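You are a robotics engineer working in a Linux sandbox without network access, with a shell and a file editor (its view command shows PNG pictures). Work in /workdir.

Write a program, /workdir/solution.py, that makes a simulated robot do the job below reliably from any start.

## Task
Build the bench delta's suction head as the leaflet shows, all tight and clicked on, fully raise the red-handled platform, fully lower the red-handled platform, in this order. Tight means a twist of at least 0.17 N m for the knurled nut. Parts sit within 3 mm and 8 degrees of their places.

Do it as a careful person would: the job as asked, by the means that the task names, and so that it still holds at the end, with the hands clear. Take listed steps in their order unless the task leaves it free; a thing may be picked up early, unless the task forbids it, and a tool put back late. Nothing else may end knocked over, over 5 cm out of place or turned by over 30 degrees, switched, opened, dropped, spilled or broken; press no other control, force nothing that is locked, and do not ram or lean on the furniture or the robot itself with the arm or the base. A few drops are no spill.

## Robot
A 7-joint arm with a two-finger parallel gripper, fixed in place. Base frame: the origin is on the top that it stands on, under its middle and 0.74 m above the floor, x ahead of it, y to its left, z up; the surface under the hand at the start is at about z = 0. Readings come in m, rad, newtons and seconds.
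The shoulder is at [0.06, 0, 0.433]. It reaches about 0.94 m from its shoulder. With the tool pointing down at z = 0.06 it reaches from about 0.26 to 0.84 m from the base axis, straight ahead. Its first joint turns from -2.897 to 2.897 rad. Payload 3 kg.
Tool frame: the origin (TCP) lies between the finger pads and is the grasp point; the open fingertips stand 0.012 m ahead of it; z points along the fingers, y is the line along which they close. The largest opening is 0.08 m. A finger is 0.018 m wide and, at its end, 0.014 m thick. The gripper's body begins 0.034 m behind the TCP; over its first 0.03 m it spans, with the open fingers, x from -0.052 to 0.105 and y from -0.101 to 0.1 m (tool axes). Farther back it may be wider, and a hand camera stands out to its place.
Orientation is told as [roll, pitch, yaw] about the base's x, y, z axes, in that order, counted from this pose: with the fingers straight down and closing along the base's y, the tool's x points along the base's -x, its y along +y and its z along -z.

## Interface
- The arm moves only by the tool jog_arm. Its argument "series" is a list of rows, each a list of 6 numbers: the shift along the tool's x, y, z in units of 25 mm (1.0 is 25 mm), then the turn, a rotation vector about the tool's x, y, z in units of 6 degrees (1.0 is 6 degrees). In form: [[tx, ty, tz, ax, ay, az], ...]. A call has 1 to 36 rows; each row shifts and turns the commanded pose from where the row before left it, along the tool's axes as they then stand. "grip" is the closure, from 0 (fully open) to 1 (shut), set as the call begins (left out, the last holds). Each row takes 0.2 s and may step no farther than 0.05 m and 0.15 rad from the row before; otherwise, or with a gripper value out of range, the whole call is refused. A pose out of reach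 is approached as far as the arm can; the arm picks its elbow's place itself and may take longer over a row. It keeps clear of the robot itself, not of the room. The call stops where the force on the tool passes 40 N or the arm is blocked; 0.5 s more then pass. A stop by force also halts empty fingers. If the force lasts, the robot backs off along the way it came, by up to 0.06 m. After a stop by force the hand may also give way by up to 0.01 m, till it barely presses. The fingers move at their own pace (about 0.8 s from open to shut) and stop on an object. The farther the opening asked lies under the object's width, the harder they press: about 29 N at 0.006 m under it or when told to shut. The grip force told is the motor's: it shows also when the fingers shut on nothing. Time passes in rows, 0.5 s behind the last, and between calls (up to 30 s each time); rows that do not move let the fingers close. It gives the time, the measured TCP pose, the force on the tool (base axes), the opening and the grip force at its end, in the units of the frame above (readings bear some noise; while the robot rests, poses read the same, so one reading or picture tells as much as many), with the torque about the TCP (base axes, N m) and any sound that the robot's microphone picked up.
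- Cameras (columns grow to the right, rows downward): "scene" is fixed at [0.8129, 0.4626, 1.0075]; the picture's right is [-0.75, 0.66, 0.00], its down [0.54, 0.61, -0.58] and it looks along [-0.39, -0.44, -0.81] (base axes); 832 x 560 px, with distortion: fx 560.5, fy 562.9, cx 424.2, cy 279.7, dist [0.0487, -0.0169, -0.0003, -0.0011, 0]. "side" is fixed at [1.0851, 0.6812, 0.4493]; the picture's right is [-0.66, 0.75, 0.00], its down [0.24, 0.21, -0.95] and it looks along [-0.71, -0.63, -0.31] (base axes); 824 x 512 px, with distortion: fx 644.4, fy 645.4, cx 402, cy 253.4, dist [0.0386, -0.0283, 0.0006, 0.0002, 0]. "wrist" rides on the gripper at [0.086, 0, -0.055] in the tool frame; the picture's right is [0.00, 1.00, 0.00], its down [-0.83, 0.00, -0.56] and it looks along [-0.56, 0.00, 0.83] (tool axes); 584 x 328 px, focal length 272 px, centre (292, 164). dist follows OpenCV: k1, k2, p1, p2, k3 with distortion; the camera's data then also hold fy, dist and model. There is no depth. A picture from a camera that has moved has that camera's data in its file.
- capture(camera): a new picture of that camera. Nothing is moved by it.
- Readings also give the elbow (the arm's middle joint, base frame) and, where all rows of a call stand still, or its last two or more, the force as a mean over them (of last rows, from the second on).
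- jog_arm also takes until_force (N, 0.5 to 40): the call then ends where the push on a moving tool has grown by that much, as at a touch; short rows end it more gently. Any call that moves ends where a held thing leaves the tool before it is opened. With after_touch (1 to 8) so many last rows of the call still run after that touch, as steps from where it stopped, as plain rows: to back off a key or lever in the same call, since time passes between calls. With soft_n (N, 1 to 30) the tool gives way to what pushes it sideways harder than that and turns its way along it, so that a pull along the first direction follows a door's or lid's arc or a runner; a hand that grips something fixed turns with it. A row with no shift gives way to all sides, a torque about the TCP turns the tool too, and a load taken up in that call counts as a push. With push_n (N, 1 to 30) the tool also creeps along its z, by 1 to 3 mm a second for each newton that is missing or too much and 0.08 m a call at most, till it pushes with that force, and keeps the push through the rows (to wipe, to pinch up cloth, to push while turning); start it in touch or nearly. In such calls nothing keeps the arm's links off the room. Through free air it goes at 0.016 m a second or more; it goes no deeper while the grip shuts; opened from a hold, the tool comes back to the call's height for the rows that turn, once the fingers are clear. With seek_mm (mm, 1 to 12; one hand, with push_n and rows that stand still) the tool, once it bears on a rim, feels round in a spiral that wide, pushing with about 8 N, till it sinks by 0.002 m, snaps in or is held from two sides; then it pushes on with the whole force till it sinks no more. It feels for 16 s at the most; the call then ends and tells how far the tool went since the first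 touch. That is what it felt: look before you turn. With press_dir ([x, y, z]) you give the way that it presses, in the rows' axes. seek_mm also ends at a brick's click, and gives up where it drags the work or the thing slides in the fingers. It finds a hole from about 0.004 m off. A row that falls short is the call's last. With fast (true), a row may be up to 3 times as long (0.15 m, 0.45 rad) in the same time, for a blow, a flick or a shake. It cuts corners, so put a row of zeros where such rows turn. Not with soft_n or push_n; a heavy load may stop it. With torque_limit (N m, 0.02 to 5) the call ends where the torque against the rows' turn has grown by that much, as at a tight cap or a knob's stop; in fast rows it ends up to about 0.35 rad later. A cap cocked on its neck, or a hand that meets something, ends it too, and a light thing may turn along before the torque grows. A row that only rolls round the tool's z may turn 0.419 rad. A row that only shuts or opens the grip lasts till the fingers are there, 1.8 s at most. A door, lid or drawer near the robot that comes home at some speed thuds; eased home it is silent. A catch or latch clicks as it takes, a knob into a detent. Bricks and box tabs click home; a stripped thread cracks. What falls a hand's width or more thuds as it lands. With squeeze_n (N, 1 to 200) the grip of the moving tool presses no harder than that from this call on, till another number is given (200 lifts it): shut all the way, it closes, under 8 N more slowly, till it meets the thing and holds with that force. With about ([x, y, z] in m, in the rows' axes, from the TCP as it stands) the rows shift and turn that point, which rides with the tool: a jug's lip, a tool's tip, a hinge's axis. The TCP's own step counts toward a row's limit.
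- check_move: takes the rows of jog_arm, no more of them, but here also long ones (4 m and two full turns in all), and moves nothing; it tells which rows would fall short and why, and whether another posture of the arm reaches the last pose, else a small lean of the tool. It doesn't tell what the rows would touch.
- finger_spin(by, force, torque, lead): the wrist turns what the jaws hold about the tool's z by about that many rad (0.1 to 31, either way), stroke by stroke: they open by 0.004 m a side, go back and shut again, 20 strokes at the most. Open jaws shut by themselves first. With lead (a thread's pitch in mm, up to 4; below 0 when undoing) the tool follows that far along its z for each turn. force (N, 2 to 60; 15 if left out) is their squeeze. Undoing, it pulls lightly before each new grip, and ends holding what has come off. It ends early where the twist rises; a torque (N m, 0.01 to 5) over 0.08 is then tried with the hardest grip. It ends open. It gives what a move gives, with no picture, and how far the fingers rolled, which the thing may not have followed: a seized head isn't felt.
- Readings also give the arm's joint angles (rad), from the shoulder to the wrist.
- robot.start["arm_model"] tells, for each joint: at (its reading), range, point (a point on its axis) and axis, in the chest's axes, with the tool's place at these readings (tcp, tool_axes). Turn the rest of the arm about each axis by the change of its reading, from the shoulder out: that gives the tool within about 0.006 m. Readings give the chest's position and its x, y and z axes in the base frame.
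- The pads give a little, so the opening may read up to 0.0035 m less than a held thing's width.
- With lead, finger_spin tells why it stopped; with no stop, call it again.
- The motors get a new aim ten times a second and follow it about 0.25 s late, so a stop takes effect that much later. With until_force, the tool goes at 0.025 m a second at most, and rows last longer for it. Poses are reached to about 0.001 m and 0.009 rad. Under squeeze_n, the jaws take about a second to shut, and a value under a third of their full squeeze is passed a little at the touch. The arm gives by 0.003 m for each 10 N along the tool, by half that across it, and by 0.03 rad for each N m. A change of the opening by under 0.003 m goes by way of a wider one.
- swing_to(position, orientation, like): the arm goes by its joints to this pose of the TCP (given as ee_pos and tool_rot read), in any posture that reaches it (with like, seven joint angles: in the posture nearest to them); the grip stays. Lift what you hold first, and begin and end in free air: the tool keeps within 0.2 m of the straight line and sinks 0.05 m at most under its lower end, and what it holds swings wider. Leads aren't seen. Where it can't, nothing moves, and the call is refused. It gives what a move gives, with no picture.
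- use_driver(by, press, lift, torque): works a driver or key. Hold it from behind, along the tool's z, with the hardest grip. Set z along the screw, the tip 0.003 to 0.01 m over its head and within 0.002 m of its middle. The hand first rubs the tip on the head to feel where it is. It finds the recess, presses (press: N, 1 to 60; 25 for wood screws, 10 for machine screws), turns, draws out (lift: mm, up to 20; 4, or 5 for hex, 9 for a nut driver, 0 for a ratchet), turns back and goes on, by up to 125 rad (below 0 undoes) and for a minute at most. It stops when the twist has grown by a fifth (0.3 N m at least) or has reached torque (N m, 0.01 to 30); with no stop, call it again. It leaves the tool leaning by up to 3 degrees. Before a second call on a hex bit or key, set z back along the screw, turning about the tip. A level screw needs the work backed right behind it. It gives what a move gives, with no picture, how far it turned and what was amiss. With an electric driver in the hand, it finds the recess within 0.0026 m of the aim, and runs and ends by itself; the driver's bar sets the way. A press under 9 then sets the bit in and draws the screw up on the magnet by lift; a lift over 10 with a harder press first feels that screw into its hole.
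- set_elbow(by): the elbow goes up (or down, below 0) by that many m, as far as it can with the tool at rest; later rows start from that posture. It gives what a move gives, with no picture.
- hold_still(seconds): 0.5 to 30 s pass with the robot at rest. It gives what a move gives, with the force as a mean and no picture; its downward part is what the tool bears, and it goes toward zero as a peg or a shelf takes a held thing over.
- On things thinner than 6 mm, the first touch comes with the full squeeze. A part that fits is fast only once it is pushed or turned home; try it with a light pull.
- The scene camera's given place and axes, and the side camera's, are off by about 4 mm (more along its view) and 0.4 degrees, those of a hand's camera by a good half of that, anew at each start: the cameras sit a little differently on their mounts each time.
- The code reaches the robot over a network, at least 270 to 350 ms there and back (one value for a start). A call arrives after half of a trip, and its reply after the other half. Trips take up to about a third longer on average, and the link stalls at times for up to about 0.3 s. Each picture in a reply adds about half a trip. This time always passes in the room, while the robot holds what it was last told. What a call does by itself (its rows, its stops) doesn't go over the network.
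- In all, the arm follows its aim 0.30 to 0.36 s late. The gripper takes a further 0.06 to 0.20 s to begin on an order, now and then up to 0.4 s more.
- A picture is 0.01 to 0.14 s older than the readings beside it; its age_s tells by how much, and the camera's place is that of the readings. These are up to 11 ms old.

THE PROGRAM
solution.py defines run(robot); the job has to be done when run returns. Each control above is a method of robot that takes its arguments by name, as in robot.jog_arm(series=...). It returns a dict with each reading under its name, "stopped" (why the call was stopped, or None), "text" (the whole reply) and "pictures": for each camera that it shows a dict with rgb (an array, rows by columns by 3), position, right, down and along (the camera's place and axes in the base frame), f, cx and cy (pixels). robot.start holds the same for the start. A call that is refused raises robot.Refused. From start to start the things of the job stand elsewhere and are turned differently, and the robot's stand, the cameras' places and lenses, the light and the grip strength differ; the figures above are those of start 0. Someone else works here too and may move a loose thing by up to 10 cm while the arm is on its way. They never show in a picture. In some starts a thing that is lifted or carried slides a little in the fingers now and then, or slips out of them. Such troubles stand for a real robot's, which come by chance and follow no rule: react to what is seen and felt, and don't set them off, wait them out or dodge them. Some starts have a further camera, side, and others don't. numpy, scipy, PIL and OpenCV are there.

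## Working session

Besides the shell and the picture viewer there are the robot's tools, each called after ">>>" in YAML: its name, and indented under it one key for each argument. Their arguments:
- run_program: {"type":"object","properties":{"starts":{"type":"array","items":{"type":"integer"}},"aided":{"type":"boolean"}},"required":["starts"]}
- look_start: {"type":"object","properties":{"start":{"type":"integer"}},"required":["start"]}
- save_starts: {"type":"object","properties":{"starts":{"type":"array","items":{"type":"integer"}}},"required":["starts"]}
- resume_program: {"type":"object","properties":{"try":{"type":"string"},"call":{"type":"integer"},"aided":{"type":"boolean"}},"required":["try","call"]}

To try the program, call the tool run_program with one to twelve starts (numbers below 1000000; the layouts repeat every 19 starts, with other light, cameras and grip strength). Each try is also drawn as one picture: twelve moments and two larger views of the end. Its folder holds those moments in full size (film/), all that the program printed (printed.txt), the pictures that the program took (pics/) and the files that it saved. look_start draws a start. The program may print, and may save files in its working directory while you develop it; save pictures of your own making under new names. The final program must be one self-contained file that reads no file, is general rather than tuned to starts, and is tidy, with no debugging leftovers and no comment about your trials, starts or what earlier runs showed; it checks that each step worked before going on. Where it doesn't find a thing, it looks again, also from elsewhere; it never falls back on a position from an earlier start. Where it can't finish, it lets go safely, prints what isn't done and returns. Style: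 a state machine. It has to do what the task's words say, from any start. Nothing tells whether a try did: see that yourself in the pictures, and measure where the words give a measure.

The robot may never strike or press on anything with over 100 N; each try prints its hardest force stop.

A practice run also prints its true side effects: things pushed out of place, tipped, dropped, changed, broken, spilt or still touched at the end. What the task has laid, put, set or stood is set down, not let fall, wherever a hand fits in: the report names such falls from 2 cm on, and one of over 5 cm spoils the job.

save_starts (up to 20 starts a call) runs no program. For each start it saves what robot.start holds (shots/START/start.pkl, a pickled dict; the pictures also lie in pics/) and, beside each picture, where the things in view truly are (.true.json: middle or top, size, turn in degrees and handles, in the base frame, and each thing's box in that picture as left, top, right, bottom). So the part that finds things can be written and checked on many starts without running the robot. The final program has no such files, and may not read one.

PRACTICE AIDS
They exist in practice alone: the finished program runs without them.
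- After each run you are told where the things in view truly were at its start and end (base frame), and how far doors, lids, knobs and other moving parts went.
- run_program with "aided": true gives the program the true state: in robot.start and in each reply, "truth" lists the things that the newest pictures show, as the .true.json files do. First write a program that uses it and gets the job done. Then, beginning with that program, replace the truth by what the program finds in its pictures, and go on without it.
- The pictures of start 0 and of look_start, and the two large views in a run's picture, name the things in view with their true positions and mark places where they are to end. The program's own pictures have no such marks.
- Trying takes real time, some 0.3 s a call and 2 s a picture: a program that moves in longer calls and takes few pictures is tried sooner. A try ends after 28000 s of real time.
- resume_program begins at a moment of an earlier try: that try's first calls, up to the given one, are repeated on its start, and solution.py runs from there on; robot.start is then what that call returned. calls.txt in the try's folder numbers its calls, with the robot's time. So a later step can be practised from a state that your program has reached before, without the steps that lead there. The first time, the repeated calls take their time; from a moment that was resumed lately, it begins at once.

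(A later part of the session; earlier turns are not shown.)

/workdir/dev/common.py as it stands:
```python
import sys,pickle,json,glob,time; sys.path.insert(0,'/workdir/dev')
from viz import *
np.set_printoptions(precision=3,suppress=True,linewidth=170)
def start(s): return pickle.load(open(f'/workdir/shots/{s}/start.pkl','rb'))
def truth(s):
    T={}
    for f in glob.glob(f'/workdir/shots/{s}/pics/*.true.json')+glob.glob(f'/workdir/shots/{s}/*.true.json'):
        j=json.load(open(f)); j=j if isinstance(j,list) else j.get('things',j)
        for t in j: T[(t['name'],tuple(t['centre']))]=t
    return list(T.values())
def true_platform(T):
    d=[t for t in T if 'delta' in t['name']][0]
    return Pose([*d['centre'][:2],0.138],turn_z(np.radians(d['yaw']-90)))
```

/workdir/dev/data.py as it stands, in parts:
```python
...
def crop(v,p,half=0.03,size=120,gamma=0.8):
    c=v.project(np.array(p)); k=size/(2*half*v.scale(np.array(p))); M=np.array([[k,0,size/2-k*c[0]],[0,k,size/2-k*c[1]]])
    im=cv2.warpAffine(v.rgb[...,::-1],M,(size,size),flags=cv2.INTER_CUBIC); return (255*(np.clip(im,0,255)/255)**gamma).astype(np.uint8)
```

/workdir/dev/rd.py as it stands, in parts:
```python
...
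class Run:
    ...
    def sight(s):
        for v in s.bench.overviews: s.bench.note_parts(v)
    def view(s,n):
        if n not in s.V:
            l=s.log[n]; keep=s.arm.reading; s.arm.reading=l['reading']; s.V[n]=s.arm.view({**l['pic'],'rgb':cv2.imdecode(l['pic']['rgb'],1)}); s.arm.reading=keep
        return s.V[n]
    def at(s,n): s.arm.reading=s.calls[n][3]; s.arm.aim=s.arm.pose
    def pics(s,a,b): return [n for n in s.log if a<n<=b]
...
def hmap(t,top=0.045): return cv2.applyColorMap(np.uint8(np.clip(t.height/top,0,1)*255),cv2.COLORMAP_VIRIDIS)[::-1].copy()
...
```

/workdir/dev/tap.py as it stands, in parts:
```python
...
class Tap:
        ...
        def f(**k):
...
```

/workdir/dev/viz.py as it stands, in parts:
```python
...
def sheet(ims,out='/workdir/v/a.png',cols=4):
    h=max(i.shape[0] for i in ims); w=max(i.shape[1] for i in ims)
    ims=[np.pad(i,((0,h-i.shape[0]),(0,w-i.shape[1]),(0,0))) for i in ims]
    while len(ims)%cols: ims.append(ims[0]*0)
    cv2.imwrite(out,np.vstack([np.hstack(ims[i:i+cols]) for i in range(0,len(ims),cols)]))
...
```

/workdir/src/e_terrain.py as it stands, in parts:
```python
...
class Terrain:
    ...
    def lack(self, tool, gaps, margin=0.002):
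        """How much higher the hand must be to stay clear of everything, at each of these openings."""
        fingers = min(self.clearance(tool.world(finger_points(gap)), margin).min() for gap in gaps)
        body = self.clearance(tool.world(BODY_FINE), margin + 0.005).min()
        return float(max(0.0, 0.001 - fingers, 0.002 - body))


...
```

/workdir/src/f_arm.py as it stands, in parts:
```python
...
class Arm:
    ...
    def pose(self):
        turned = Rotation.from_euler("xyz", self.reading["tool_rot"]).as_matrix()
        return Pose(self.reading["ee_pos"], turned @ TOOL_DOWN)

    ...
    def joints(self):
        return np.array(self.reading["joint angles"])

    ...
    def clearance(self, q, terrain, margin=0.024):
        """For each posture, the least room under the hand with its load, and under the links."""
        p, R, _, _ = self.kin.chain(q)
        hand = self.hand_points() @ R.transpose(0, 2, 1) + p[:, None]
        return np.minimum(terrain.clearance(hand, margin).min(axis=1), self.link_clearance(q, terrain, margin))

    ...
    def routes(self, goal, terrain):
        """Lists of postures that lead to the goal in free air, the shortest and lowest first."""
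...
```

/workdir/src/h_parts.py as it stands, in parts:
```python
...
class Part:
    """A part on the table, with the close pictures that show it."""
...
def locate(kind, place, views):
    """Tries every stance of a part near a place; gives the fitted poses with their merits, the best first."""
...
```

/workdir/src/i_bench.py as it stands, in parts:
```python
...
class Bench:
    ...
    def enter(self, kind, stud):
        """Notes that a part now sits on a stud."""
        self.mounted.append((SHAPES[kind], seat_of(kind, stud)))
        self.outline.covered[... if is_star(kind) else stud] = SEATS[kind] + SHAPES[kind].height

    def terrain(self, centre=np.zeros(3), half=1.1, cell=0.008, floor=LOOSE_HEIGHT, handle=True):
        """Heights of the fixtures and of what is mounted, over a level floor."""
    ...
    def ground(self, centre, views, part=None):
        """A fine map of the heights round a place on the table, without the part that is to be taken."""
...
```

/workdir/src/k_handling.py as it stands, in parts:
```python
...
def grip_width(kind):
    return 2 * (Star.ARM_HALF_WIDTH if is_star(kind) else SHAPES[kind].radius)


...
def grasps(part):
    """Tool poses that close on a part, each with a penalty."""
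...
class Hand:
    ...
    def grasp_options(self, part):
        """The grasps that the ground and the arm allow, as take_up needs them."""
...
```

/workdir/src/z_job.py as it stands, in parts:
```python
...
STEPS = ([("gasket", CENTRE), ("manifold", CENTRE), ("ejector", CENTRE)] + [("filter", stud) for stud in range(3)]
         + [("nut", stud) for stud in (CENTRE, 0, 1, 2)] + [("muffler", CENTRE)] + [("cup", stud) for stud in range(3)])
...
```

>>> run_program:
  starts: [21,24,25,26,28,30,31,32,33,34,36,37]
  aided: true

```text
start 21: the program ran to its end; ended at 606 s after 274 calls; force stops 0; side effects: none; picture: runs/018_start21/film.png
truly, at the start (base frame, m): bench delta middle [0.31, -0.185, 0.035], turned 90.0 degrees; star gasket middle [0.387, -0.482, 0.023], turned 80.0 degrees; star manifold middle [0.254, -0.458, 0.026], turned 80.0 degrees; brass filter middle [0.24, 0.238, 0.007], turned 46.0 degrees; brass filter middle [0.24, 0.178, 0.008], turned -15.0 degrees; brass filter middle [0.464, -0.088, 0.007], turned 146.0 degrees; blue ejector middle [0.435, -0.018, 0.015], turned -14.0 degrees; knurled nut middle [0.265, 0.007, 0.015], turned -28.0 degrees; knurled nut middle [0.212, 0.0, 0.015], turned -171.0 degrees; knurled nut middle [0.319, 0.219, 0.007], turned 107.0 degrees; knurled nut middle [0.496, -0.029, 0.007], turned 8.0 degrees; small suction cup middle [0.354, 0.094, 0.022], turned -84.0 degrees; small suction cup middle [0.377, 0.215, 0.014], turned -124.0 degrees; small suction cup middle [0.342, 0.028, 0.022], turned 154.0 degrees; white muffler middle [0.431, 0.178, 0.011], turned 36.0 degrees; red-handled platform middle [0.323, -0.185, 0.137], slid to 0.0001 (shut 0.0, open 0.06)
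truly, at the end (base frame, m): bench delta middle [0.31, -0.185, 0.035], turned 90.0 degrees; star gasket middle [0.317, -0.174, 0.141], turned -30.0 degrees; star manifold middle [0.317, -0.173, 0.149], turned -30.0 degrees; brass filter middle [0.47, 0.32, 0.007], turned -38.0 degrees; brass filter middle [0.24, 0.178, 0.008], turned -15.0 degrees; brass filter middle [0.336, -0.14, 0.162], turned -47.0 degrees; blue ejector middle [0.31, -0.184, 0.162], turned 75.0 degrees; knurled nut middle [0.265, 0.007, 0.015], turned -28.0 degrees; knurled nut middle [0.212, 0.0, 0.015], turned -171.0 degrees; knurled nut middle [0.319, 0.219, 0.007], turned 107.0 degrees; knurled nut middle [0.496, -0.029, 0.007], turned 8.0 degrees; small suction cup middle [0.354, 0.094, 0.022], turned -84.0 degrees; small suction cup middle [0.377, 0.215, 0.014], turned -124.0 degrees; small suction cup middle [0.342, 0.028, 0.022], turned 154.0 degrees; white muffler middle [0.431, 0.178, 0.011], turned 36.0 degrees; red-handled platform middle [0.323, -0.185, 0.137], slid to -0.0 (shut 0.0, open 0.06)
truly, parts that move: red-handled platform slides from 0 (shut) to 60 (open) mm: 0.1 at the start, -0 to 0.1 on the way, -0 at the end
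rt 778 Not done: mount a filter, mount a filter, mount a nut, mount a nut, mount a nut, mount a nut, mount a muffler, mount a cup, mount a cup, mount a cup,

start 24: the program ran to its end; ended at 566 s after 246 calls; force stops 1, the hardest at 53 N; side effects: none; picture: runs/018_start24/film.png
truly, at the start (base frame, m): bench delta middle [0.456, 0.053, 0.035], turned 135.0 degrees; star gasket middle [0.712, -0.051, 0.023], turned 144.0 degrees; star manifold middle [0.633, -0.16, 0.026], turned 144.0 degrees; brass filter middle [0.22, 0.355, 0.007], turned 40.0 degrees; brass filter middle [0.225, 0.124, 0.008], turned -49.0 degrees; brass filter middle [0.21, 0.46, 0.007], turned 78.0 degrees; blue ejector middle [0.392, 0.398, 0.007], turned 152.0 degrees; knurled nut middle [0.502, 0.264, 0.007], turned -19.0 degrees; knurled nut middle [0.312, 0.152, 0.015], turned 68.0 degrees; knurled nut middle [0.317, 0.335, 0.015], turned -76.0 degrees; knurled nut middle [0.42, 0.354, 0.007], turned -166.0 degrees; small suction cup middle [0.355, 0.221, 0.022], turned -1.0 degrees; small suction cup middle [0.243, 0.248, 0.022], turned 128.0 degrees; small suction cup middle [0.24, 0.369, 0.013], turned -136.0 degrees; white muffler middle [0.201, 0.288, 0.019], turned -38.0 degrees; red-handled platform middle [0.465, 0.063, 0.137], slid to 0.0001 (shut 0.0, open 0.06)
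truly, at the end (base frame, m): bench delta middle [0.456, 0.053, 0.035], turned 135.0 degrees; star gasket middle [0.453, 0.066, 0.141], turned 15.0 degrees; star manifold middle [0.453, 0.066, 0.149], turned 15.0 degrees; brass filter middle [0.419, 0.017, 0.162], turned 52.0 degrees; brass filter middle [0.139, 0.13, 0.008], turned -45.0 degrees; brass filter middle [0.442, 0.103, 0.162], turned 96.0 degrees; blue ejector middle [0.455, 0.053, 0.162], turned 159.0 degrees; knurled nut middle [0.502, 0.264, 0.007], turned -19.0 degrees; knurled nut middle [0.312, 0.152, 0.015], turned 68.0 degrees; knurled nut middle [0.317, 0.335, 0.015], turned -76.0 degrees; knurled nut middle [0.42, 0.354, 0.007], turned -166.0 degrees; small suction cup middle [0.355, 0.221, 0.022], turned -1.0 degrees; small suction cup middle [0.243, 0.248, 0.022], turned 128.0 degrees; small suction cup middle [0.243, 0.372, 0.013], turned -130.0 degrees; white muffler middle [0.201, 0.288, 0.019], turned -38.0 degrees; red-handled platform middle [0.465, 0.063, 0.137], slid to -0.0 (shut 0.0, open 0.06)
truly, parts that move: red-handled platform slides from 0 (shut) to 60 (open) mm: 0.1 at the start, -0 to 0.1 on the way, -0 at the end
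rt 746 Not done: mount a filter, mount a nut, mount a nut, mount a nut, mount a nut, mount a muffler, mount a cup, mount a cup, mount a cup, raise the platfo

start 25: the program ran to its end; ended at 1029 s after 310 calls; force stops 15, the hardest at 40 N; side effects: none; picture: runs/018_start25/film.png
truly, at the start (base frame, m): bench delta middle [0.45, 0.366, 0.035], turned 79.0 degrees; star gasket middle [0.692, 0.396, 0.023], turned 174.0 degrees; star manifold middle [0.763, 0.246, 0.014], turned -133.0 degrees; brass filter middle [0.036, 0.359, 0.007], turned -178.0 degrees; brass filter middle [0.187, 0.474, 0.007], turned 114.0 degrees; brass filter middle [0.029, 0.395, 0.007], turned -165.0 degrees; blue ejector middle [0.25, 0.365, 0.015], turned 102.0 degrees; knurled nut middle [0.185, 0.233, 0.015], turned -103.0 degrees; knurled nut middle [0.258, 0.304, 0.015], turned -17.0 degrees; knurled nut middle [0.273, 0.466, 0.011], turned 123.0 degrees; knurled nut middle [0.129, 0.455, 0.015], turned -130.0 degrees; small suction cup middle [0.136, 0.266, 0.022], turned 113.0 degrees; small suction cup middle [0.203, 0.418, 0.022], turned -60.0 degrees; small suction cup middle [0.035, 0.267, 0.014], turned 138.0 degrees; white muffler middle [0.233, 0.196, 0.008], turned 5.0 degrees; red-handled platform middle [0.463, 0.363, 0.137], slid to 0.0004 (shut 0.0, open 0.06)
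truly, at the end (base frame, m): bench delta middle [0.45, 0.366, 0.035], turned 79.0 degrees; star gasket middle [0.454, 0.354, 0.141], turned -161.0 degrees; star manifold middle [0.454, 0.353, 0.149], turned -161.0 degrees; brass filter middle [0.467, 0.316, 0.162], turned 177.0 degrees; brass filter middle [0.484, 0.405, 0.162], turned 57.0 degrees; brass filter middle [0.398, 0.375, 0.162], turned 156.0 degrees; blue ejector middle [0.45, 0.366, 0.162], turned 106.0 degrees; knurled nut middle [0.185, 0.233, 0.015], turned -103.0 degrees; knurled nut middle [0.484, 0.405, 0.175], turned 23.0 degrees; knurled nut middle [0.273, 0.466, 0.011], turned 123.0 degrees; knurled nut middle [0.45, 0.366, 0.175], turned -123.0 degrees; small suction cup middle [0.136, 0.266, 0.022], turned 113.0 degrees; small suction cup middle [0.203, 0.418, 0.022], turned -60.0 degrees; small suction cup middle [0.035, 0.267, 0.014], turned 138.0 degrees; white muffler middle [0.233, 0.196, 0.008], turned 5.0 degrees; red-handled platform middle [0.463, 0.363, 0.137], slid to -0.0 (shut 0.0, open 0.06)
truly, parts that move: red-handled platform slides from 0 (shut) to 60 (open) mm: 0.4 at the start, -0 to 0.4 on the way, -0 at the end
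rt 1835 Not done: mount a nut, mount a nut, mount a muffler, mount a cup, mount a cup, mount a cup, raise the platform, lower the platform

start 26: the program ran to its end; ended at 991 s after 589 calls; force stops 1, the hardest at 40 N; side effects: none; picture: runs/018_start26/film.png
truly, at the start (base frame, m): bench delta middle [0.315, 0.195, 0.035], turned 135.0 degrees; star gasket middle [0.587, 0.07, 0.023], turned 130.0 degrees; star manifold middle [0.483, -0.017, 0.026], turned 130.0 degrees; brass filter middle [0.008, 0.34, 0.008], turned 129.0 degrees; brass filter middle [0.138, 0.354, 0.015], turned 134.0 degrees; brass filter middle [0.385, 0.368, 0.007], turned -171.0 degrees; blue ejector middle [0.046, 0.539, 0.007], turned 16.0 degrees; knurled nut middle [0.342, 0.43, 0.007], turned -133.0 degrees; knurled nut middle [0.228, 0.547, 0.007], turned 111.0 degrees; knurled nut middle [0.194, 0.432, 0.015], turned -19.0 degrees; knurled nut middle [0.157, 0.585, 0.007], turned 1.0 degrees; small suction cup middle [-0.001, 0.474, 0.014], turned -90.0 degrees; small suction cup middle [0.075, 0.589, 0.014], turned -174.0 degrees; small suction cup middle [0.113, 0.307, 0.022], turned -107.0 degrees; white muffler middle [0.247, 0.494, 0.011], turned -157.0 degrees; red-handled platform middle [0.324, 0.204, 0.137], slid to 0.0001 (shut 0.0, open 0.06)
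truly, at the end (base frame, m): bench delta middle [0.315, 0.195, 0.035], turned 135.0 degrees; star gasket middle [0.305, 0.186, 0.141], turned 135.0 degrees; star manifold middle [0.305, 0.185, 0.149], turned 135.0 degrees; brass filter middle [0.531, 0.201, 0.007], turned 145.0 degrees; brass filter middle [0.301, 0.245, 0.162], turned 118.0 degrees; brass filter middle [0.385, 0.368, 0.007], turned -171.0 degrees; blue ejector middle [0.314, 0.195, 0.162], turned 32.0 degrees; knurled nut middle [0.342, 0.43, 0.007], turned -133.0 degrees; knurled nut middle [0.228, 0.547, 0.007], turned 111.0 degrees; knurled nut middle [0.194, 0.432, 0.015], turned -19.0 degrees; knurled nut middle [0.157, 0.585, 0.007], turned 1.0 degrees; small suction cup middle [-0.001, 0.474, 0.014], turned -90.0 degrees; small suction cup middle [0.075, 0.589, 0.014], turned -174.0 degrees; small suction cup middle [0.113, 0.307, 0.022], turned -107.0 degrees; white muffler middle [0.247, 0.494, 0.011], turned -157.0 degrees; red-handled platform middle [0.324, 0.204, 0.137], slid to -0.0 (shut 0.0, open 0.06)
truly, parts that move: red-handled platform slides from 0 (shut) to 60 (open) mm: 0.1 at the start, 0 to 0.1 on the way, -0 at the end
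rt 1363 Not done: mount a filter, mount a filter, mount a nut, mount a nut, mount a nut, mount a nut, mount a muffler, mount a cup, mount a cup, mount a cup,

start 28: the program ran to its end; ended at 1054 s after 809 calls; force stops 0; side effects: none; picture: runs/018_start28/film.png
truly, at the start (base frame, m): bench delta middle [0.26, -0.185, 0.035], turned 90.0 degrees; star gasket middle [0.327, -0.431, 0.023], turned 103.0 degrees; star manifold middle [0.195, -0.461, 0.026], turned 103.0 degrees; brass filter middle [0.284, 0.203, 0.007], turned -8.0 degrees; brass filter middle [0.454, -0.192, 0.007], turned -3.0 degrees; brass filter middle [0.354, 0.144, 0.015], turned 0.0 degrees; blue ejector middle [0.416, 0.077, 0.015], turned -104.0 degrees; knurled nut middle [0.154, 0.235, 0.007], turned 94.0 degrees; knurled nut middle [0.478, 0.011, 0.007], turned -11.0 degrees; knurled nut middle [0.441, -0.134, 0.007], turned 33.0 degrees; knurled nut middle [0.282, 0.099, 0.015], turned -177.0 degrees; small suction cup middle [0.24, 0.124, 0.022], turned -5.0 degrees; small suction cup middle [0.259, 0.023, 0.022], turned -87.0 degrees; small suction cup middle [0.317, 0.027, 0.022], turned 37.0 degrees; white muffler middle [0.391, 0.246, 0.011], turned -138.0 degrees; red-handled platform middle [0.273, -0.185, 0.137], slid to 0.0001 (shut 0.0, open 0.06)
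truly, at the end (base frame, m): bench delta middle [0.26, -0.185, 0.035], turned 90.0 degrees; star gasket middle [0.246, -0.185, 0.141], turned 90.0 degrees; star manifold middle [0.267, -0.173, 0.149], turned -30.0 degrees; brass filter middle [0.284, 0.203, 0.007], turned -8.0 degrees; brass filter middle [0.454, -0.192, 0.007], turned -3.0 degrees; brass filter middle [0.354, 0.144, 0.015], turned 0.0 degrees; blue ejector middle [0.443, 0.164, 0.007], turned 49.0 degrees; knurled nut middle [0.154, 0.235, 0.007], turned 94.0 degrees; knurled nut middle [0.478, 0.011, 0.007], turned -11.0 degrees; knurled nut middle [0.441, -0.134, 0.007], turned 33.0 degrees; knurled nut middle [0.282, 0.099, 0.015], turned -177.0 degrees; small suction cup middle [0.24, 0.124, 0.022], turned -5.0 degrees; small suction cup middle [0.259, 0.023, 0.022], turned -87.0 degrees; small suction cup middle [0.317, 0.027, 0.022], turned 37.0 degrees; white muffler middle [0.391, 0.246, 0.011], turned -138.0 degrees; red-handled platform middle [0.273, -0.185, 0.137], slid to -0.0 (shut 0.0, open 0.06)
truly, parts that move: red-handled platform slides from 0 (shut) to 60 (open) mm: 0.1 at the start, -0 to 0.1 on the way, -0 at the end
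rt 1504 Not done: mount a ejector, mount a filter, mount a filter, mount a filter, mount a nut, mount a nut, mount a nut, mount a nut, mount a muffler, mount

start 30: the program ran to its end; ended at 240 s after 113 calls; force stops 0; side effects: none; picture: runs/018_start30/film.png
truly, at the start (base frame, m): bench delta middle [0.527, -0.017, 0.035], turned 135.0 degrees; star gasket middle [0.758, -0.146, 0.023], turned 139.0 degrees; star manifold middle [0.699, -0.297, 0.014], turned -47.0 degrees; brass filter middle [0.244, 0.271, 0.007], turned -21.0 degrees; brass filter middle [0.634, 0.128, 0.007], turned 171.0 degrees; brass filter middle [0.363, 0.37, 0.007], turned 38.0 degrees; blue ejector middle [0.56, 0.163, 0.007], turned -141.0 degrees; knurled nut middle [0.478, 0.26, 0.011], turned -146.0 degrees; knurled nut middle [0.27, 0.346, 0.007], turned 88.0 degrees; knurled nut middle [0.533, 0.238, 0.007], turned -71.0 degrees; knurled nut middle [0.221, 0.206, 0.007], turned 30.0 degrees; small suction cup middle [0.163, 0.197, 0.014], turned -59.0 degrees; small suction cup middle [0.303, 0.109, 0.022], turned 5.0 degrees; small suction cup middle [0.433, 0.354, 0.014], turned 74.0 degrees; white muffler middle [0.385, 0.124, 0.019], turned -100.0 degrees; red-handled platform middle [0.536, -0.008, 0.137], slid to 0.0001 (shut 0.0, open 0.06)
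truly, at the end (base frame, m): bench delta middle [0.527, -0.017, 0.035], turned 135.0 degrees; star gasket middle [0.518, -0.027, 0.141], turned 135.0 degrees; star manifold middle [0.699, -0.297, 0.014], turned -47.0 degrees; brass filter middle [0.244, 0.271, 0.007], turned -21.0 degrees; brass filter middle [0.634, 0.128, 0.007], turned 171.0 degrees; brass filter middle [0.363, 0.37, 0.007], turned 38.0 degrees; blue ejector middle [0.56, 0.163, 0.007], turned -141.0 degrees; knurled nut middle [0.478, 0.26, 0.011], turned -146.0 degrees; knurled nut middle [0.27, 0.346, 0.007], turned 88.0 degrees; knurled nut middle [0.533, 0.238, 0.007], turned -71.0 degrees; knurled nut middle [0.221, 0.206, 0.007], turned 30.0 degrees; small suction cup middle [0.163, 0.197, 0.014], turned -59.0 degrees; small suction cup middle [0.303, 0.109, 0.022], turned 5.0 degrees; small suction cup middle [0.433, 0.354, 0.014], turned 74.0 degrees; white muffler middle [0.385, 0.124, 0.019], turned -100.0 degrees; red-handled platform middle [0.536, -0.008, 0.137], slid to 0.0 (shut 0.0, open 0.06)
truly, parts that move: red-handled platform slides from 0 (shut) to 60 (open) mm: 0.1 at the start, -0 to 0.1 on the way, 0 at the end
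rt 315 Not done: mount a manifold, mount a ejector, mount a filter, mount a filter, mount a filter, mount a nut, mount a nut, mount a nut, mount a nut, mount

start 31: the program ran to its end; ended at 484 s after 334 calls; force stops 0; side effects: none; picture: runs/018_start31/film.png
truly, at the start (base frame, m): bench delta middle [0.392, -0.265, 0.035], turned -45.0 degrees; star gasket middle [0.172, -0.174, 0.023], turned -44.0 degrees; star manifold middle [0.287, -0.063, 0.014], turned 48.0 degrees; brass filter middle [0.252, -0.343, 0.007], turned 48.0 degrees; brass filter middle [0.618, -0.447, 0.015], turned -119.0 degrees; brass filter middle [0.327, -0.461, 0.007], turned -3.0 degrees; blue ejector middle [0.638, -0.488, 0.015], turned -65.0 degrees; knurled nut middle [0.582, -0.479, 0.015], turned 39.0 degrees; knurled nut middle [0.36, -0.513, 0.007], turned 103.0 degrees; knurled nut middle [0.748, -0.413, 0.007], turned -54.0 degrees; knurled nut middle [0.695, -0.537, 0.007], turned -75.0 degrees; small suction cup middle [0.581, -0.646, 0.014], turned -118.0 degrees; small suction cup middle [0.472, -0.591, 0.014], turned 64.0 degrees; small suction cup middle [0.596, -0.541, 0.022], turned -113.0 degrees; white muffler middle [0.504, -0.634, 0.011], turned -103.0 degrees; red-handled platform middle [0.383, -0.275, 0.137], slid to 0.0001 (shut 0.0, open 0.06)
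truly, at the end (base frame, m): bench delta middle [0.392, -0.265, 0.035], turned -45.0 degrees; star gasket middle [0.402, -0.257, 0.141], turned -45.0 degrees; star manifold middle [0.551, -0.246, 0.006], turned 5.0 degrees; brass filter middle [0.252, -0.343, 0.007], turned 48.0 degrees; brass filter middle [0.618, -0.447, 0.015], turned -119.0 degrees; brass filter middle [0.327, -0.461, 0.007], turned -3.0 degrees; blue ejector middle [0.638, -0.488, 0.015], turned -65.0 degrees; knurled nut middle [0.582, -0.479, 0.015], turned 39.0 degrees; knurled nut middle [0.36, -0.513, 0.007], turned 103.0 degrees; knurled nut middle [0.748, -0.413, 0.007], turned -54.0 degrees; knurled nut middle [0.695, -0.537, 0.007], turned -75.0 degrees; small suction cup middle [0.581, -0.646, 0.014], turned -118.0 degrees; small suction cup middle [0.472, -0.591, 0.014], turned 64.0 degrees; small suction cup middle [0.596, -0.541, 0.022], turned -113.0 degrees; white muffler middle [0.504, -0.634, 0.011], turned -103.0 degrees; red-handled platform middle [0.383, -0.275, 0.137], slid to 0.0 (shut 0.0, open 0.06)
truly, parts that move: red-handled platform slides from 0 (shut) to 60 (open) mm: 0.1 at the start, -0 to 0.1 on the way, 0 at the end
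rt 717 Not done: mount a manifold, mount a ejector, mount a filter, mount a filter, mount a filter, mount a nut, mount a nut, mount a nut, mount a nut, mount

start 32: the program ran to its end; ended at 2050 s after 1556 calls; force stops 0; side effects: head nut is still touched; picture: runs/018_start32/film.png
truly, at the start (base frame, m): bench delta middle [0.096, -0.452, 0.035], turned 50.0 degrees; star gasket middle [-0.08, -0.65, 0.023], turned 52.0 degrees; star manifold middle [-0.187, -0.567, 0.026], turned 52.0 degrees; brass filter middle [0.397, -0.178, 0.007], turned 13.0 degrees; brass filter middle [0.303, -0.254, 0.015], turned 76.0 degrees; brass filter middle [0.345, -0.286, 0.015], turned -135.0 degrees; blue ejector middle [0.308, -0.421, 0.007], turned 178.0 degrees; knurled nut middle [0.274, -0.038, 0.007], turned 23.0 degrees; knurled nut middle [0.349, -0.372, 0.007], turned 167.0 degrees; knurled nut middle [0.164, -0.29, 0.007], turned -81.0 degrees; knurled nut middle [0.277, -0.313, 0.015], turned 33.0 degrees; small suction cup middle [0.336, -0.201, 0.022], turned 63.0 degrees; small suction cup middle [0.455, -0.187, 0.014], turned -42.0 degrees; small suction cup middle [0.352, -0.124, 0.014], turned 76.0 degrees; white muffler middle [0.323, -0.334, 0.019], turned -160.0 degrees; red-handled platform middle [0.106, -0.46, 0.137], slid to 0.0004 (shut 0.0, open 0.06)
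truly, at the end (base frame, m): bench delta middle [0.095, -0.452, 0.035], turned 50.0 degrees; star gasket middle [0.085, -0.443, 0.141], turned 51.0 degrees; star manifold middle [0.085, -0.443, 0.149], turned 50.0 degrees; brass filter middle [0.055, -0.418, 0.162], turned 29.0 degrees; brass filter middle [0.086, -0.502, 0.162], turned 8.0 degrees; brass filter middle [0.143, -0.433, 0.162], turned 177.0 degrees; blue ejector middle [0.096, -0.452, 0.162], turned 167.0 degrees; knurled nut middle [0.404, -0.059, 0.141], turned 22.0 degrees; knurled nut middle [0.095, -0.452, 0.175], turned 41.0 degrees; knurled nut middle [0.056, -0.418, 0.175], turned -82.0 degrees; knurled nut middle [0.144, -0.434, 0.175], turned -95.0 degrees; small suction cup middle [0.336, -0.201, 0.022], turned 63.0 degrees; small suction cup middle [0.455, -0.187, 0.014], turned -42.0 degrees; small suction cup middle [0.352, -0.124, 0.014], turned 76.0 degrees; white muffler middle [0.323, -0.334, 0.019], turned -160.0 degrees; red-handled platform middle [0.105, -0.46, 0.137], slid to -0.0 (shut 0.0, open 0.06)
truly, parts that move: red-handled platform slides from 0 (shut) to 60 (open) mm: 0.4 at the start, 0 to 2.1 on the way, -0 at the end
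rt 4201 RuntimeError: dev watchdog

start 33: the program ran to its end; ended at 307 s after 152 calls; force stops 0; side effects: none; picture: runs/018_start33/film.png
truly, at the start (base frame, m): bench delta middle [0.435, 0.31, 0.035], turned -180.0 degrees; star gasket middle [0.702, 0.411, 0.023], turned -175.0 degrees; star manifold middle [0.715, 0.277, 0.026], turned -175.0 degrees; brass filter middle [0.433, 0.482, 0.007], turned 8.0 degrees; brass filter middle [0.173, 0.303, 0.015], turned -17.0 degrees; brass filter middle [0.123, 0.333, 0.015], turned 84.0 degrees; blue ejector middle [0.078, 0.424, 0.015], turned -71.0 degrees; knurled nut middle [0.075, 0.277, 0.015], turned -167.0 degrees; knurled nut middle [0.209, 0.489, 0.007], turned 0.0 degrees; knurled nut middle [0.387, 0.47, 0.007], turned 50.0 degrees; knurled nut middle [0.212, 0.437, 0.015], turned 85.0 degrees; small suction cup middle [0.013, 0.297, 0.014], turned -52.0 degrees; small suction cup middle [0.08, 0.363, 0.022], turned 14.0 degrees; small suction cup middle [0.024, 0.399, 0.014], turned 179.0 degrees; white muffler middle [0.238, 0.309, 0.019], turned 110.0 degrees; red-handled platform middle [0.435, 0.323, 0.137], slid to 0.0001 (shut 0.0, open 0.06)
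truly, at the end (base frame, m): bench delta middle [0.435, 0.31, 0.035], turned -180.0 degrees; star gasket middle [0.194, 0.507, 0.011], turned -133.0 degrees; star manifold middle [0.715, 0.277, 0.026], turned -175.0 degrees; brass filter middle [0.433, 0.482, 0.007], turned 8.0 degrees; brass filter middle [0.173, 0.303, 0.015], turned -17.0 degrees; brass filter middle [0.123, 0.333, 0.015], turned 84.0 degrees; blue ejector middle [0.078, 0.424, 0.015], turned -71.0 degrees; knurled nut middle [0.075, 0.277, 0.015], turned -167.0 degrees; knurled nut middle [0.208, 0.485, 0.007], turned 1.0 degrees; knurled nut middle [0.387, 0.47, 0.007], turned 50.0 degrees; knurled nut middle [0.212, 0.437, 0.015], turned 85.0 degrees; small suction cup middle [0.013, 0.297, 0.014], turned -52.0 degrees; small suction cup middle [0.08, 0.363, 0.022], turned 14.0 degrees; small suction cup middle [0.024, 0.399, 0.014], turned 179.0 degrees; white muffler middle [0.238, 0.309, 0.019], turned 110.0 degrees; red-handled platform middle [0.435, 0.323, 0.137], slid to 0.0001 (shut 0.0, open 0.06)
truly, parts that move: red-handled platform slides from 0 (shut) to 60 (open) mm: 0.1 at the start, 0.1 to 0.1 on the way, 0.1 at the end
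rt 472 Not done: mount a gasket, mount a manifold, mount a ejector, mount a filter, mount a filter, mount a filter, mount a nut, mount a nut, mount a nut, mo

start 34: the program ran to its end; ended at 450 s after 192 calls; force stops 0; side effects: none; picture: runs/018_start34/film.png
truly, at the start (base frame, m): bench delta middle [0.31, -0.185, 0.035], turned 90.0 degrees; star gasket middle [0.378, -0.452, 0.023], turned 96.0 degrees; star manifold middle [0.26, -0.542, 0.014], turned 8.0 degrees; brass filter middle [0.431, 0.045, 0.015], turned -22.0 degrees; brass filter middle [0.172, 0.142, 0.007], turned 13.0 degrees; brass filter middle [0.189, 0.238, 0.007], turned 161.0 degrees; blue ejector middle [0.364, 0.166, 0.015], turned 3.0 degrees; knurled nut middle [0.504, 0.079, 0.007], turned 79.0 degrees; knurled nut middle [0.507, 0.175, 0.007], turned -179.0 degrees; knurled nut middle [0.493, 0.017, 0.007], turned 134.0 degrees; knurled nut middle [0.277, 0.155, 0.015], turned 86.0 degrees; small suction cup middle [0.296, 0.018, 0.022], turned -158.0 degrees; small suction cup middle [0.371, 0.031, 0.022], turned -164.0 degrees; small suction cup middle [0.463, -0.097, 0.014], turned 105.0 degrees; white muffler middle [0.432, 0.207, 0.011], turned 97.0 degrees; red-handled platform middle [0.323, -0.185, 0.137], slid to 0.0001 (shut 0.0, open 0.06)
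truly, at the end (base frame, m): bench delta middle [0.31, -0.185, 0.035], turned 90.0 degrees; star gasket middle [0.317, -0.174, 0.141], turned -30.0 degrees; star manifold middle [0.316, -0.173, 0.149], turned -29.0 degrees; brass filter middle [0.336, -0.14, 0.162], turned -81.0 degrees; brass filter middle [0.172, 0.142, 0.007], turned 13.0 degrees; brass filter middle [0.189, 0.238, 0.007], turned 161.0 degrees; blue ejector middle [0.309, -0.185, 0.162], turned -28.0 degrees; knurled nut middle [0.504, 0.079, 0.007], turned 79.0 degrees; knurled nut middle [0.507, 0.175, 0.007], turned -179.0 degrees; knurled nut middle [0.493, 0.017, 0.007], turned 134.0 degrees; knurled nut middle [0.277, 0.155, 0.015], turned 86.0 degrees; small suction cup middle [0.296, 0.018, 0.022], turned -158.0 degrees; small suction cup middle [0.371, 0.031, 0.022], turned -164.0 degrees; small suction cup middle [0.463, -0.097, 0.014], turned 105.0 degrees; white muffler middle [0.432, 0.207, 0.011], turned 97.0 degrees; red-handled platform middle [0.323, -0.185, 0.137], slid to -0.0 (shut 0.0, open 0.06)
truly, parts that move: red-handled platform slides from 0 (shut) to 60 (open) mm: 0.1 at the start, -0 to 0.1 on the way, -0 at the end
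rt 556 Not done: mount a filter, mount a filter, mount a nut, mount a nut, mount a nut, mount a nut, mount a muffler, mount a cup, mount a cup, mount a cup,

start 36: the program ran to its end; ended at 1147 s after 1410 calls; force stops 0; side effects: none; picture: runs/018_start36/film.png
truly, at the start (base frame, m): bench delta middle [0.053, -0.385, 0.035], turned 45.0 degrees; star gasket middle [-0.084, -0.615, 0.023], turned 62.0 degrees; star manifold middle [-0.203, -0.55, 0.026], turned 62.0 degrees; brass filter middle [0.247, -0.405, 0.007], turned -124.0 degrees; brass filter middle [0.24, -0.458, 0.007], turned -157.0 degrees; brass filter middle [0.364, -0.117, 0.007], turned -81.0 degrees; blue ejector middle [0.267, -0.025, 0.007], turned 33.0 degrees; knurled nut middle [0.303, -0.398, 0.007], turned -150.0 degrees; knurled nut middle [0.356, -0.223, 0.015], turned 88.0 degrees; knurled nut middle [0.227, -0.308, 0.015], turned -66.0 degrees; knurled nut middle [0.412, -0.311, 0.007], turned -143.0 degrees; small suction cup middle [0.211, -0.179, 0.022], turned -114.0 degrees; small suction cup middle [0.468, -0.221, 0.014], turned -130.0 degrees; small suction cup middle [0.246, -0.249, 0.022], turned 75.0 degrees; white muffler middle [0.41, -0.145, 0.011], turned -156.0 degrees; red-handled platform middle [0.062, -0.395, 0.137], slid to 0.0001 (shut 0.0, open 0.06)
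truly, at the end (base frame, m): bench delta middle [0.053, -0.385, 0.035], turned 45.0 degrees; star gasket middle [0.066, -0.382, 0.141], turned -75.0 degrees; star manifold middle [0.065, -0.382, 0.149], turned -75.0 degrees; brass filter middle [0.247, -0.405, 0.007], turned -124.0 degrees; brass filter middle [0.24, -0.458, 0.007], turned -157.0 degrees; brass filter middle [0.364, -0.117, 0.007], turned -81.0 degrees; blue ejector middle [0.407, -0.041, 0.007], turned 37.0 degrees; knurled nut middle [0.303, -0.398, 0.007], turned -150.0 degrees; knurled nut middle [0.356, -0.223, 0.015], turned 88.0 degrees; knurled nut middle [0.227, -0.308, 0.015], turned -66.0 degrees; knurled nut middle [0.412, -0.311, 0.007], turned -143.0 degrees; small suction cup middle [0.211, -0.179, 0.022], turned -114.0 degrees; small suction cup middle [0.468, -0.221, 0.014], turned -130.0 degrees; small suction cup middle [0.246, -0.249, 0.022], turned 75.0 degrees; white muffler middle [0.41, -0.145, 0.011], turned -156.0 degrees; red-handled platform middle [0.062, -0.395, 0.137], slid to -0.0 (shut 0.0, open 0.06)
truly, parts that move: red-handled platform slides from 0 (shut) to 60 (open) mm: 0.1 at the start, -0 to 0.1 on the way, -0 at the end
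rt 2074 Not done: mount a ejector, mount a filter, mount a filter, mount a filter, mount a nut, mount a nut, mount a nut, mount a nut, mount a muffler, mount

start 37: the program ran to its end; ended at 1624 s after 531 calls; force stops 16, the hardest at 89 N; side effects: none; picture: runs/018_start37/film.png
truly, at the start (base frame, m): bench delta middle [0.36, -0.185, 0.035], turned 90.0 degrees; star gasket middle [0.43, -0.474, 0.023], turned 85.0 degrees; star manifold middle [0.296, -0.461, 0.026], turned 85.0 degrees; brass filter middle [0.374, 0.08, 0.015], turned -146.0 degrees; brass filter middle [0.412, 0.085, 0.015], turned 136.0 degrees; brass filter middle [0.55, 0.042, 0.007], turned 78.0 degrees; blue ejector middle [0.369, 0.12, 0.015], turned 84.0 degrees; knurled nut middle [0.491, 0.18, 0.01], turned 168.0 degrees; knurled nut middle [0.558, 0.091, 0.007], turned -154.0 degrees; knurled nut middle [0.519, -0.158, 0.007], turned 102.0 degrees; knurled nut middle [0.533, -0.099, 0.007], turned -124.0 degrees; small suction cup middle [0.415, 0.257, 0.014], turned -141.0 degrees; small suction cup middle [0.528, 0.238, 0.014], turned -104.0 degrees; small suction cup middle [0.334, 0.234, 0.014], turned 148.0 degrees; white muffler middle [0.436, 0.132, 0.019], turned 21.0 degrees; red-handled platform middle [0.373, -0.185, 0.137], slid to 0.0001 (shut 0.0, open 0.06)
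truly, at the end (base frame, m): bench delta middle [0.36, -0.185, 0.035], turned 90.0 degrees; star gasket middle [0.366, -0.173, 0.141], turned -30.0 degrees; star manifold middle [0.367, -0.174, 0.149], turned -30.0 degrees; brass filter middle [0.386, -0.14, 0.162], turned -130.0 degrees; brass filter middle [0.308, -0.185, 0.162], turned 142.0 degrees; brass filter middle [0.386, -0.231, 0.162], turned 69.0 degrees; blue ejector middle [0.36, -0.185, 0.162], turned 64.0 degrees; knurled nut middle [0.492, 0.181, 0.008], turned 166.0 degrees; knurled nut middle [0.36, -0.185, 0.175], turned -162.0 degrees; knurled nut middle [0.519, -0.158, 0.007], turned 102.0 degrees; knurled nut middle [0.386, -0.14, 0.175], turned 137.0 degrees; small suction cup middle [0.415, 0.257, 0.014], turned -141.0 degrees; small suction cup middle [0.528, 0.238, 0.014], turned -104.0 degrees; small suction cup middle [0.334, 0.234, 0.014], turned 148.0 degrees; white muffler middle [0.441, 0.133, 0.019], turned 21.0 degrees; red-handled platform middle [0.373, -0.185, 0.137], slid to -0.0 (shut 0.0, open 0.06)
truly, parts that move: red-handled platform slides from 0 (shut) to 60 (open) mm: 0.1 at the start, -0 to 1.4 on the way, -0 at the end
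rt 2704 Not done: mount a nut, mount a nut, mount a muffler, mount a cup, mount a cup, mount a cup, raise the platform, lower the platform
```

```bash
cd /workdir; cat > dev/summ.py <<'E'
import sys,glob,re
for d in sorted(glob.glob(f'/workdir/runs/{sys.argv[1]}_start*'),key=lambda d:int(d.split('start')[1])):
    n=int(d.split('start')[1]); L=open(d+'/log.txt').read().splitlines(); last=''; out={}
    for l in L:
        m=re.match(r">> (\w+) \[(.*)\] t (\S+) call (\d+)",l)
        if m: last=m; continue
        if re.match(r'[A-Z_]+: ',l) or 'Error' in l or l.startswith('set down') or 'crack' in l or 'its limit' in l or 'blocked' in l or 'thud' in l:
            t='set down' if l.startswith('set down') else 'thud' if 'thud' in l else 'limit '+l.split()[1] if 'its limit' in l else l.strip()[:52]
            out.setdefault((re.sub(r"[(') ]",'',last.group(2)),t),[]).append(last.group(4))
    ref=sum('REFUSED' in l for l in L)
    print(f'== {n} (L{n%19}) t={last.group(3)} ref {ref}',*['DONE' for l in L if l.startswith('The job')],'; '.join(f"{k[0]} c{v[0]}{'x%d'%len(v) if len(v)>1 else ''} {k[1]}" for k,v in out.items()))
E
python dev/summ.py 018
```

```text
== 21 (L2) t=600.9 ref 20 ejector,3 c77 PICK: the fingers met something beside the part; filter,1 c149 MOUNT: no free way to the next place; filter,1 c184 SET_DOWN: the part slipped out of the fingers; filter,1 c200x7 PICK: no free way to the next place
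== 24 (L5) t=561.4 ref 0 filter,0 c100 PICK: no free way to the next place; filter,1 c132x5 PICK: no free way to the next place; filter,2 c235 limit swing_to; filter,2 c235 limit the
== 25 (L6) t=1025.3 ref 0 nut,1 c249x2 PICK: no free way to the next place; nut,1 c291x15 limit swing_to; nut,1 c291x15 limit the
== 26 (L7) t=977.7 ref 160 manifold,3 c61 limit jog_arm; filter,1 c133x9 set down; filter,1 c159x8 MOUNT: no free way to the next place
== 28 (L9) t=934.7 ref 385 gasket,3 c45 MOUNT: no free way to the next place; gasket,3 c72 set down; ejector,3 c181x7 MOUNT: no free way to the next place; ejector,3 c217x7 set down; ejector,3 c417 thud; ejector,3 c417 MOUNT: the part slipped out of the fingers; ejector,3 c606 SET_DOWN: no free place to set the part down; ejector,3 c706 GIVE_UP: no free place to set the part down
== 30 (L11) t=226.6 ref 0 manifold,3 c49x9 PICK: no free way to the next place
== 31 (L12) t=461.7 ref 128 gasket,3 c39 MOUNT: no free way to the next place; gasket,3 c51 SET_DOWN: no free place to set the part down; gasket,3 c146 set down; manifold,3 c199 MOUNT: no free way to the next place; manifold,3 c210x8 SET_DOWN: no free place to set the part down; manifold,3 c319 GIVE_UP: no free place to set the part down
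== 32 (L13) t=1985.7 ref 887 filter,2 c151 PICK: the fingers met something beside the part; nut,2 c312 MOUNT: no free way to the next place; nut,2 c342x8 SET_DOWN: no free place to set the part down; nut,2 c1462 if time.time()-s.t0>s.limit or s.n>2500: raise Runti; nut,2 c1462 RuntimeError: dev watchdog
== 33 (L14) t=283.0 ref 0 gasket,3 c38 MOUNT: no free way to the next place; gasket,3 c38x8 SET_DOWN: no free place to set the part down; gasket,3 c139 GIVE_UP: no free place to set the part down
== 34 (L15) t=442.5 ref 0 filter,1 c121x12 PICK: no free way to the next place
== 36 (L17) t=1123.1 ref 920 manifold,3 c68 MOUNT: the part slipped out of the fingers; ejector,3 c117 MOUNT: no free way to the next place; ejector,3 c147x8 SET_DOWN: no free place to set the part down; ejector,3 c1267 GIVE_UP: no free place to set the part down
== 37 (L18) t=1619.8 ref 0 filter,1 c131 limit jog_arm; nut,1 c244x2 PICK: no free way to the next place; nut,1 c479x15 limit swing_to; nut,1 c479x15 limit the
```

```bash
cd /workdir/dev; cat >> rd.py <<'E'
import j_looking,k_handling,collections
j_looking.note=k_handling.note=lambda *a:None
def part_at(r,c):
    """the Part that was to be picked at call c"""
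    L=r.text.splitlines(); i=[k for k,l in enumerate(L) if l.startswith('>> PICK') and l.endswith(f'call {c}')][0]
    m=re.match(r'examine (\w+) (\d) .*array\(\[(.*?)\]',L[i-1]); V=[r.view(n) for n in r.pics(0,c)[::-1][:int(m.group(2))]]
    r.at(max(n for n in r.calls if n<=c)); return Part(m.group(1),locate(m.group(1),np.array(eval(m.group(3))),V)[0][1],V)
def mounted_upto(r,c):
    r.bench.mounted=[]; st=[m for m in re.finditer(r">> \w+ \[\('(\w+)', (\d)\)\] t \S+ call (\d+)",r.text) if int(m.group(3))<=c][-1]
    for k,s in STEPS[:STEPS.index((st.group(1),int(st.group(2))))]: r.bench.enter(k,s)
def why(r,options):
    T=r.bench.terrain(); f=sorted([o for o in options if np.isfinite(o[0])],key=lambda o:o[0])
    return f'options {len(options)} finite {len(f)} routes {[len(r.arm.routes(o[1],T)) for o in f[:4]]} start clear {r.arm.clearance(r.arm.joints[None],T,0.016)[0]:.3f} best {[round(o[0],1) for o in f[:2]]}'
E
cat > t23.py <<'E'
from rd import *
ims=[]
for n,c in ((21,200),(24,100),(24,132),(25,249),(30,49),(34,121),(37,244)):
    r=Run(f'018_start{n}'); r.sight(); mounted_upto(r,c); p=part_at(r,c); g=r.bench.ground(p.pose.p,p.views,p)
    lacks=sorted(g.lack(t,(grip_width(p.kind),grip_width(p.kind)+.007)) for _,t in grasps(p))
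    print(n,p.kind,p.pose.p.round(3),'tilt',round(np.degrees(p.pose.tilt)),'lacks',np.round(lacks[:3],4),why(r,r.hand.grasp_options(p)))
    from data import crop
    ims+=[crop(p.views[-1],p.pose.p,0.1,150),cv2.resize(hmap(g)[50:150,50:150],(150,150),interpolation=0)]
sheet(ims,cols=8)
E
python t23.py
```

```text
21 filter [0.24  0.178 0.008] tilt 88 lacks [0.0528 0.0534 0.0544] options 0 finite 0 routes [] start clear 0.022 best []
24 filter [0.219 0.355 0.006] tilt 0 lacks [0.0071 0.0071 0.0154] options 0 finite 0 routes [] start clear 0.031 best []
24 filter [0.225 0.124 0.007] tilt 89 lacks [0.0597 0.0605 0.0605] options 0 finite 0 routes [] start clear 0.036 best []
25 nut [0.185 0.233 0.013] tilt 0 lacks [0.0071 0.0071 0.0074] options 0 finite 0 routes [] start clear 0.017 best []
30 manifold [ 0.689 -0.306  0.013] tilt 0 lacks [0. 0. 0.] options 2 finite 2 routes [13, 13] start clear 0.034 best [0.2, 0.7]
34 filter [0.189 0.238 0.006] tilt 0 lacks [0.0129 0.0147 0.0161] options 0 finite 0 routes [] start clear 0.013 best []
37 nut [ 0.519 -0.158  0.006] tilt 0 lacks [0.005  0.0069 0.0145] options 0 finite 0 routes [] start clear 0.022 best []
```

View /workdir/v/a.png

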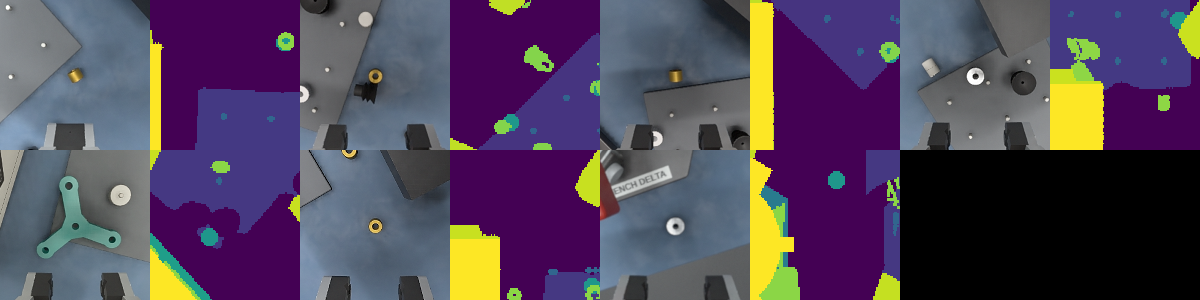

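```bash
cd /workdir/dev; cat > t24.py <<'E'
from rd import *
def line(r,n):
    if n in r.calls and r.calls[n][1]!='capture':
        _,name,k,x=r.calls[n]; print('  ',n,name[:5],np.round(x['ee_pos'],3),np.round(x['tool_rot'],1),np.round(x['joint angles'],1),(x['stopped'] or '')[:0],np.round(x['wrist_force']) if x['stopped'] else '')
for n,c in ((21,149),(26,159),(28,45),(28,181),(31,39),(32,312),(36,117),(33,38)):
    r=Run(f'018_start{n}'); print(n,'plat',r.bench.platform.p[:2].round(2),'refused at',[k for k in range(c,c+30) if k not in r.calls][:3],'leaflet',r.bench.leaflet.p[:2].round(2))
    k=[k for k in range(c,c+30) if k not in r.calls]; k=k[0] if k else c+2
    line(r,k-1)
    for m in range(k,k+25):
        if m in r.calls: line(r,m); break
print(set(re.findall('REFUSED (.*)',r.text+Run('018_start32').text+Run('018_start28').text)))
for n,c in ((25,291),(37,479),(24,235)):
    r=Run(f'018_start{n}'); k=[m for m in range(c-3,c+30) if m in r.calls and 'limit' in (r.calls[m][3]['stopped'] or '')][0]
    print(n,'to',np.round(r.calls[k][2]['position'],3),np.round(r.calls[k][2]['like'],1),'plat',r.bench.platform.p[:2].round(2),'leaf',r.bench.leaflet.p[:2].round(2)); line(r,k-2); line(r,k-1); line(r,k)
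E
python t24.py
```

```text
21 plat [ 0.31 -0.19] refused at [153, 154, 156] leaflet [ 0.15 -0.51]
   152 swing [0.463 0.094 0.246] [-0.2  0.4  2.7] [ 0.6 -0.  -0.5  2.7 -1.4 -0.  -1.3]  
   155 swing [0.463 0.094 0.25 ] [-0.2  0.4  2.7] [ 0.9 -0.  -0.9  2.8 -1.3  0.  -1.4]  
26 plat [0.31 0.19] refused at [162, 163, 165] leaflet [ 0.41 -0.12]
   161 swing [0.601 0.071 0.182] [ 0.5 -0.1 -0.8] [-0.4  0.5  0.6  2.3  1.3 -0.  -0.5]  
   164 swing [0.601 0.072 0.182] [ 0.5 -0.1 -0.8] [-0.4  0.5  0.6  2.3  1.3 -0.  -0.5]  
28 plat [ 0.26 -0.18] refused at [49, 50, 52] leaflet [ 0.05 -0.49]
   48 swing [ 0.298 -0.256  0.25 ] [ 0.  -0.   3.1] [ 0.4 -0.7 -1.4  2.8 -1.1  0.9 -3.2]  
   51 swing [ 0.298 -0.256  0.25 ] [0.  0.  3.1] [ 0.4 -0.7 -1.4  2.8 -1.1  0.9 -3.2]  
28 plat [ 0.26 -0.18] refused at [185, 187, 189] leaflet [ 0.05 -0.49]
   184 swing [ 0.447 -0.166  0.245] [ 0.4 -0.2 -1.3] [-0.6  0.   0.4  2.7  1.4 -0.  -0.3]  
   186 swing [ 0.448 -0.165  0.25 ] [ 0.4 -0.2 -1.3] [-1.5 -0.   1.3  2.7  1.4  0.  -0.3]  
31 plat [ 0.39 -0.27] refused at [41, 42, 43] leaflet [0.3  0.07]
   40 jog_a [ 0.169 -0.209  0.13 ] [0.  0.  1.8] [-1.   0.3 -0.3  2.7 -2.4 -0.1 -0.7]  
32 plat [ 0.1  -0.45] refused at [315, 316, 318] leaflet [-0.23 -0.43]
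   314 swing [ 0.406 -0.059  0.15 ] [-0.   0.   3.1] [ 0.1  0.5 -0.4  2.3 -2.6 -0.4 -0.7]  
   317 swing [ 0.405 -0.059  0.15 ] [-0.   0.   3.1] [ 0.1  0.5 -0.4  2.3 -2.6 -0.4 -0.7]  
36 plat [ 0.05 -0.39] refused at [120, 121, 123] leaflet [-0.29 -0.49]
   119 swing [ 0.407 -0.041  0.15 ] [0.  0.  2.6] [ 0.2  0.5 -0.4  2.3 -2.6 -0.4 -0.1]  
   122 swing [ 0.407 -0.041  0.15 ] [0.  0.  2.6] [ 0.2  0.5 -0.4  2.3 -2.6 -0.4 -0.1]  
33 plat [0.44 0.31] refused at [] leaflet [0.72 0.12]
   39 jog_a [0.722 0.439 0.067] [ 0.  -0.2  0.6] [ 0.6  1.3 -0.   1.   0.   0.7 -0.1]  
   40 swing [0.301 0.504 0.172] [-0.   0.4  1.1] [ 1.1  0.6  0.1  1.8 -0.   1.1  0. ]  
{'swing_to it found no way there; nothing moved'}
25 to [ 0.556 -0.21   0.33 ] [-0.4  0.1 -0.1  2.2  0.3  0.9 -2. ] plat [0.45 0.37] leaf [0.73 0.13]
   292 swing [0.201 0.455 0.33 ] [0.  0.4 1.3] [ 1.2  0.1  0.1  2.1 -0.   1.3  0. ]  
   293 swing [0.518 0.219 0.327] [0.3 0.  1.4] [ 0.4  0.1 -0.   2.1  0.1  1.1 -1. ]  
   294 swing [ 0.566 -0.179  0.33 ] [ 0.  -0.2  1.4] [-0.3  0.1 -0.1  2.2  0.3  0.9 -2. ]  [-0.  7.  0.]
37 to [-0.181 -0.254  0.33 ] [-2.5 -0.3  0.1  2.7  0.3  1.  -2.4] plat [ 0.36 -0.19] leaf [ 0.15 -0.45]
   481 swing [ 0.02  -0.344  0.282] [-0.   0.1  1.5] [-1.6 -0.4 -0.1  2.9 -0.1  0.5 -3.1]  
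   483 swing [-0.132 -0.291  0.312] [-0.  -0.2  0.3] [-2.1 -0.4 -0.1  2.8  0.2  0.9 -2.6]  [ 5. -3.  1.]
24 to [ 0.275 -0.578  0.221] [-1.3  0.5  0.   2.   0.2  0.6 -1.5] plat [0.46 0.05] leaf [ 0.5  -0.27]
   242 swing [ 0.188 -0.283  0.23 ] [ 0.   0.4 -2.2] [-1.3 -0.1  0.1  2.8  0.5  0.8  0.5]  
   244 swing [ 0.23  -0.414  0.236] [ 0.2  0.1 -1.2] [-1.3  0.1  0.   2.5  0.4  0.7 -0.3]  [2. 2. 1.]
```

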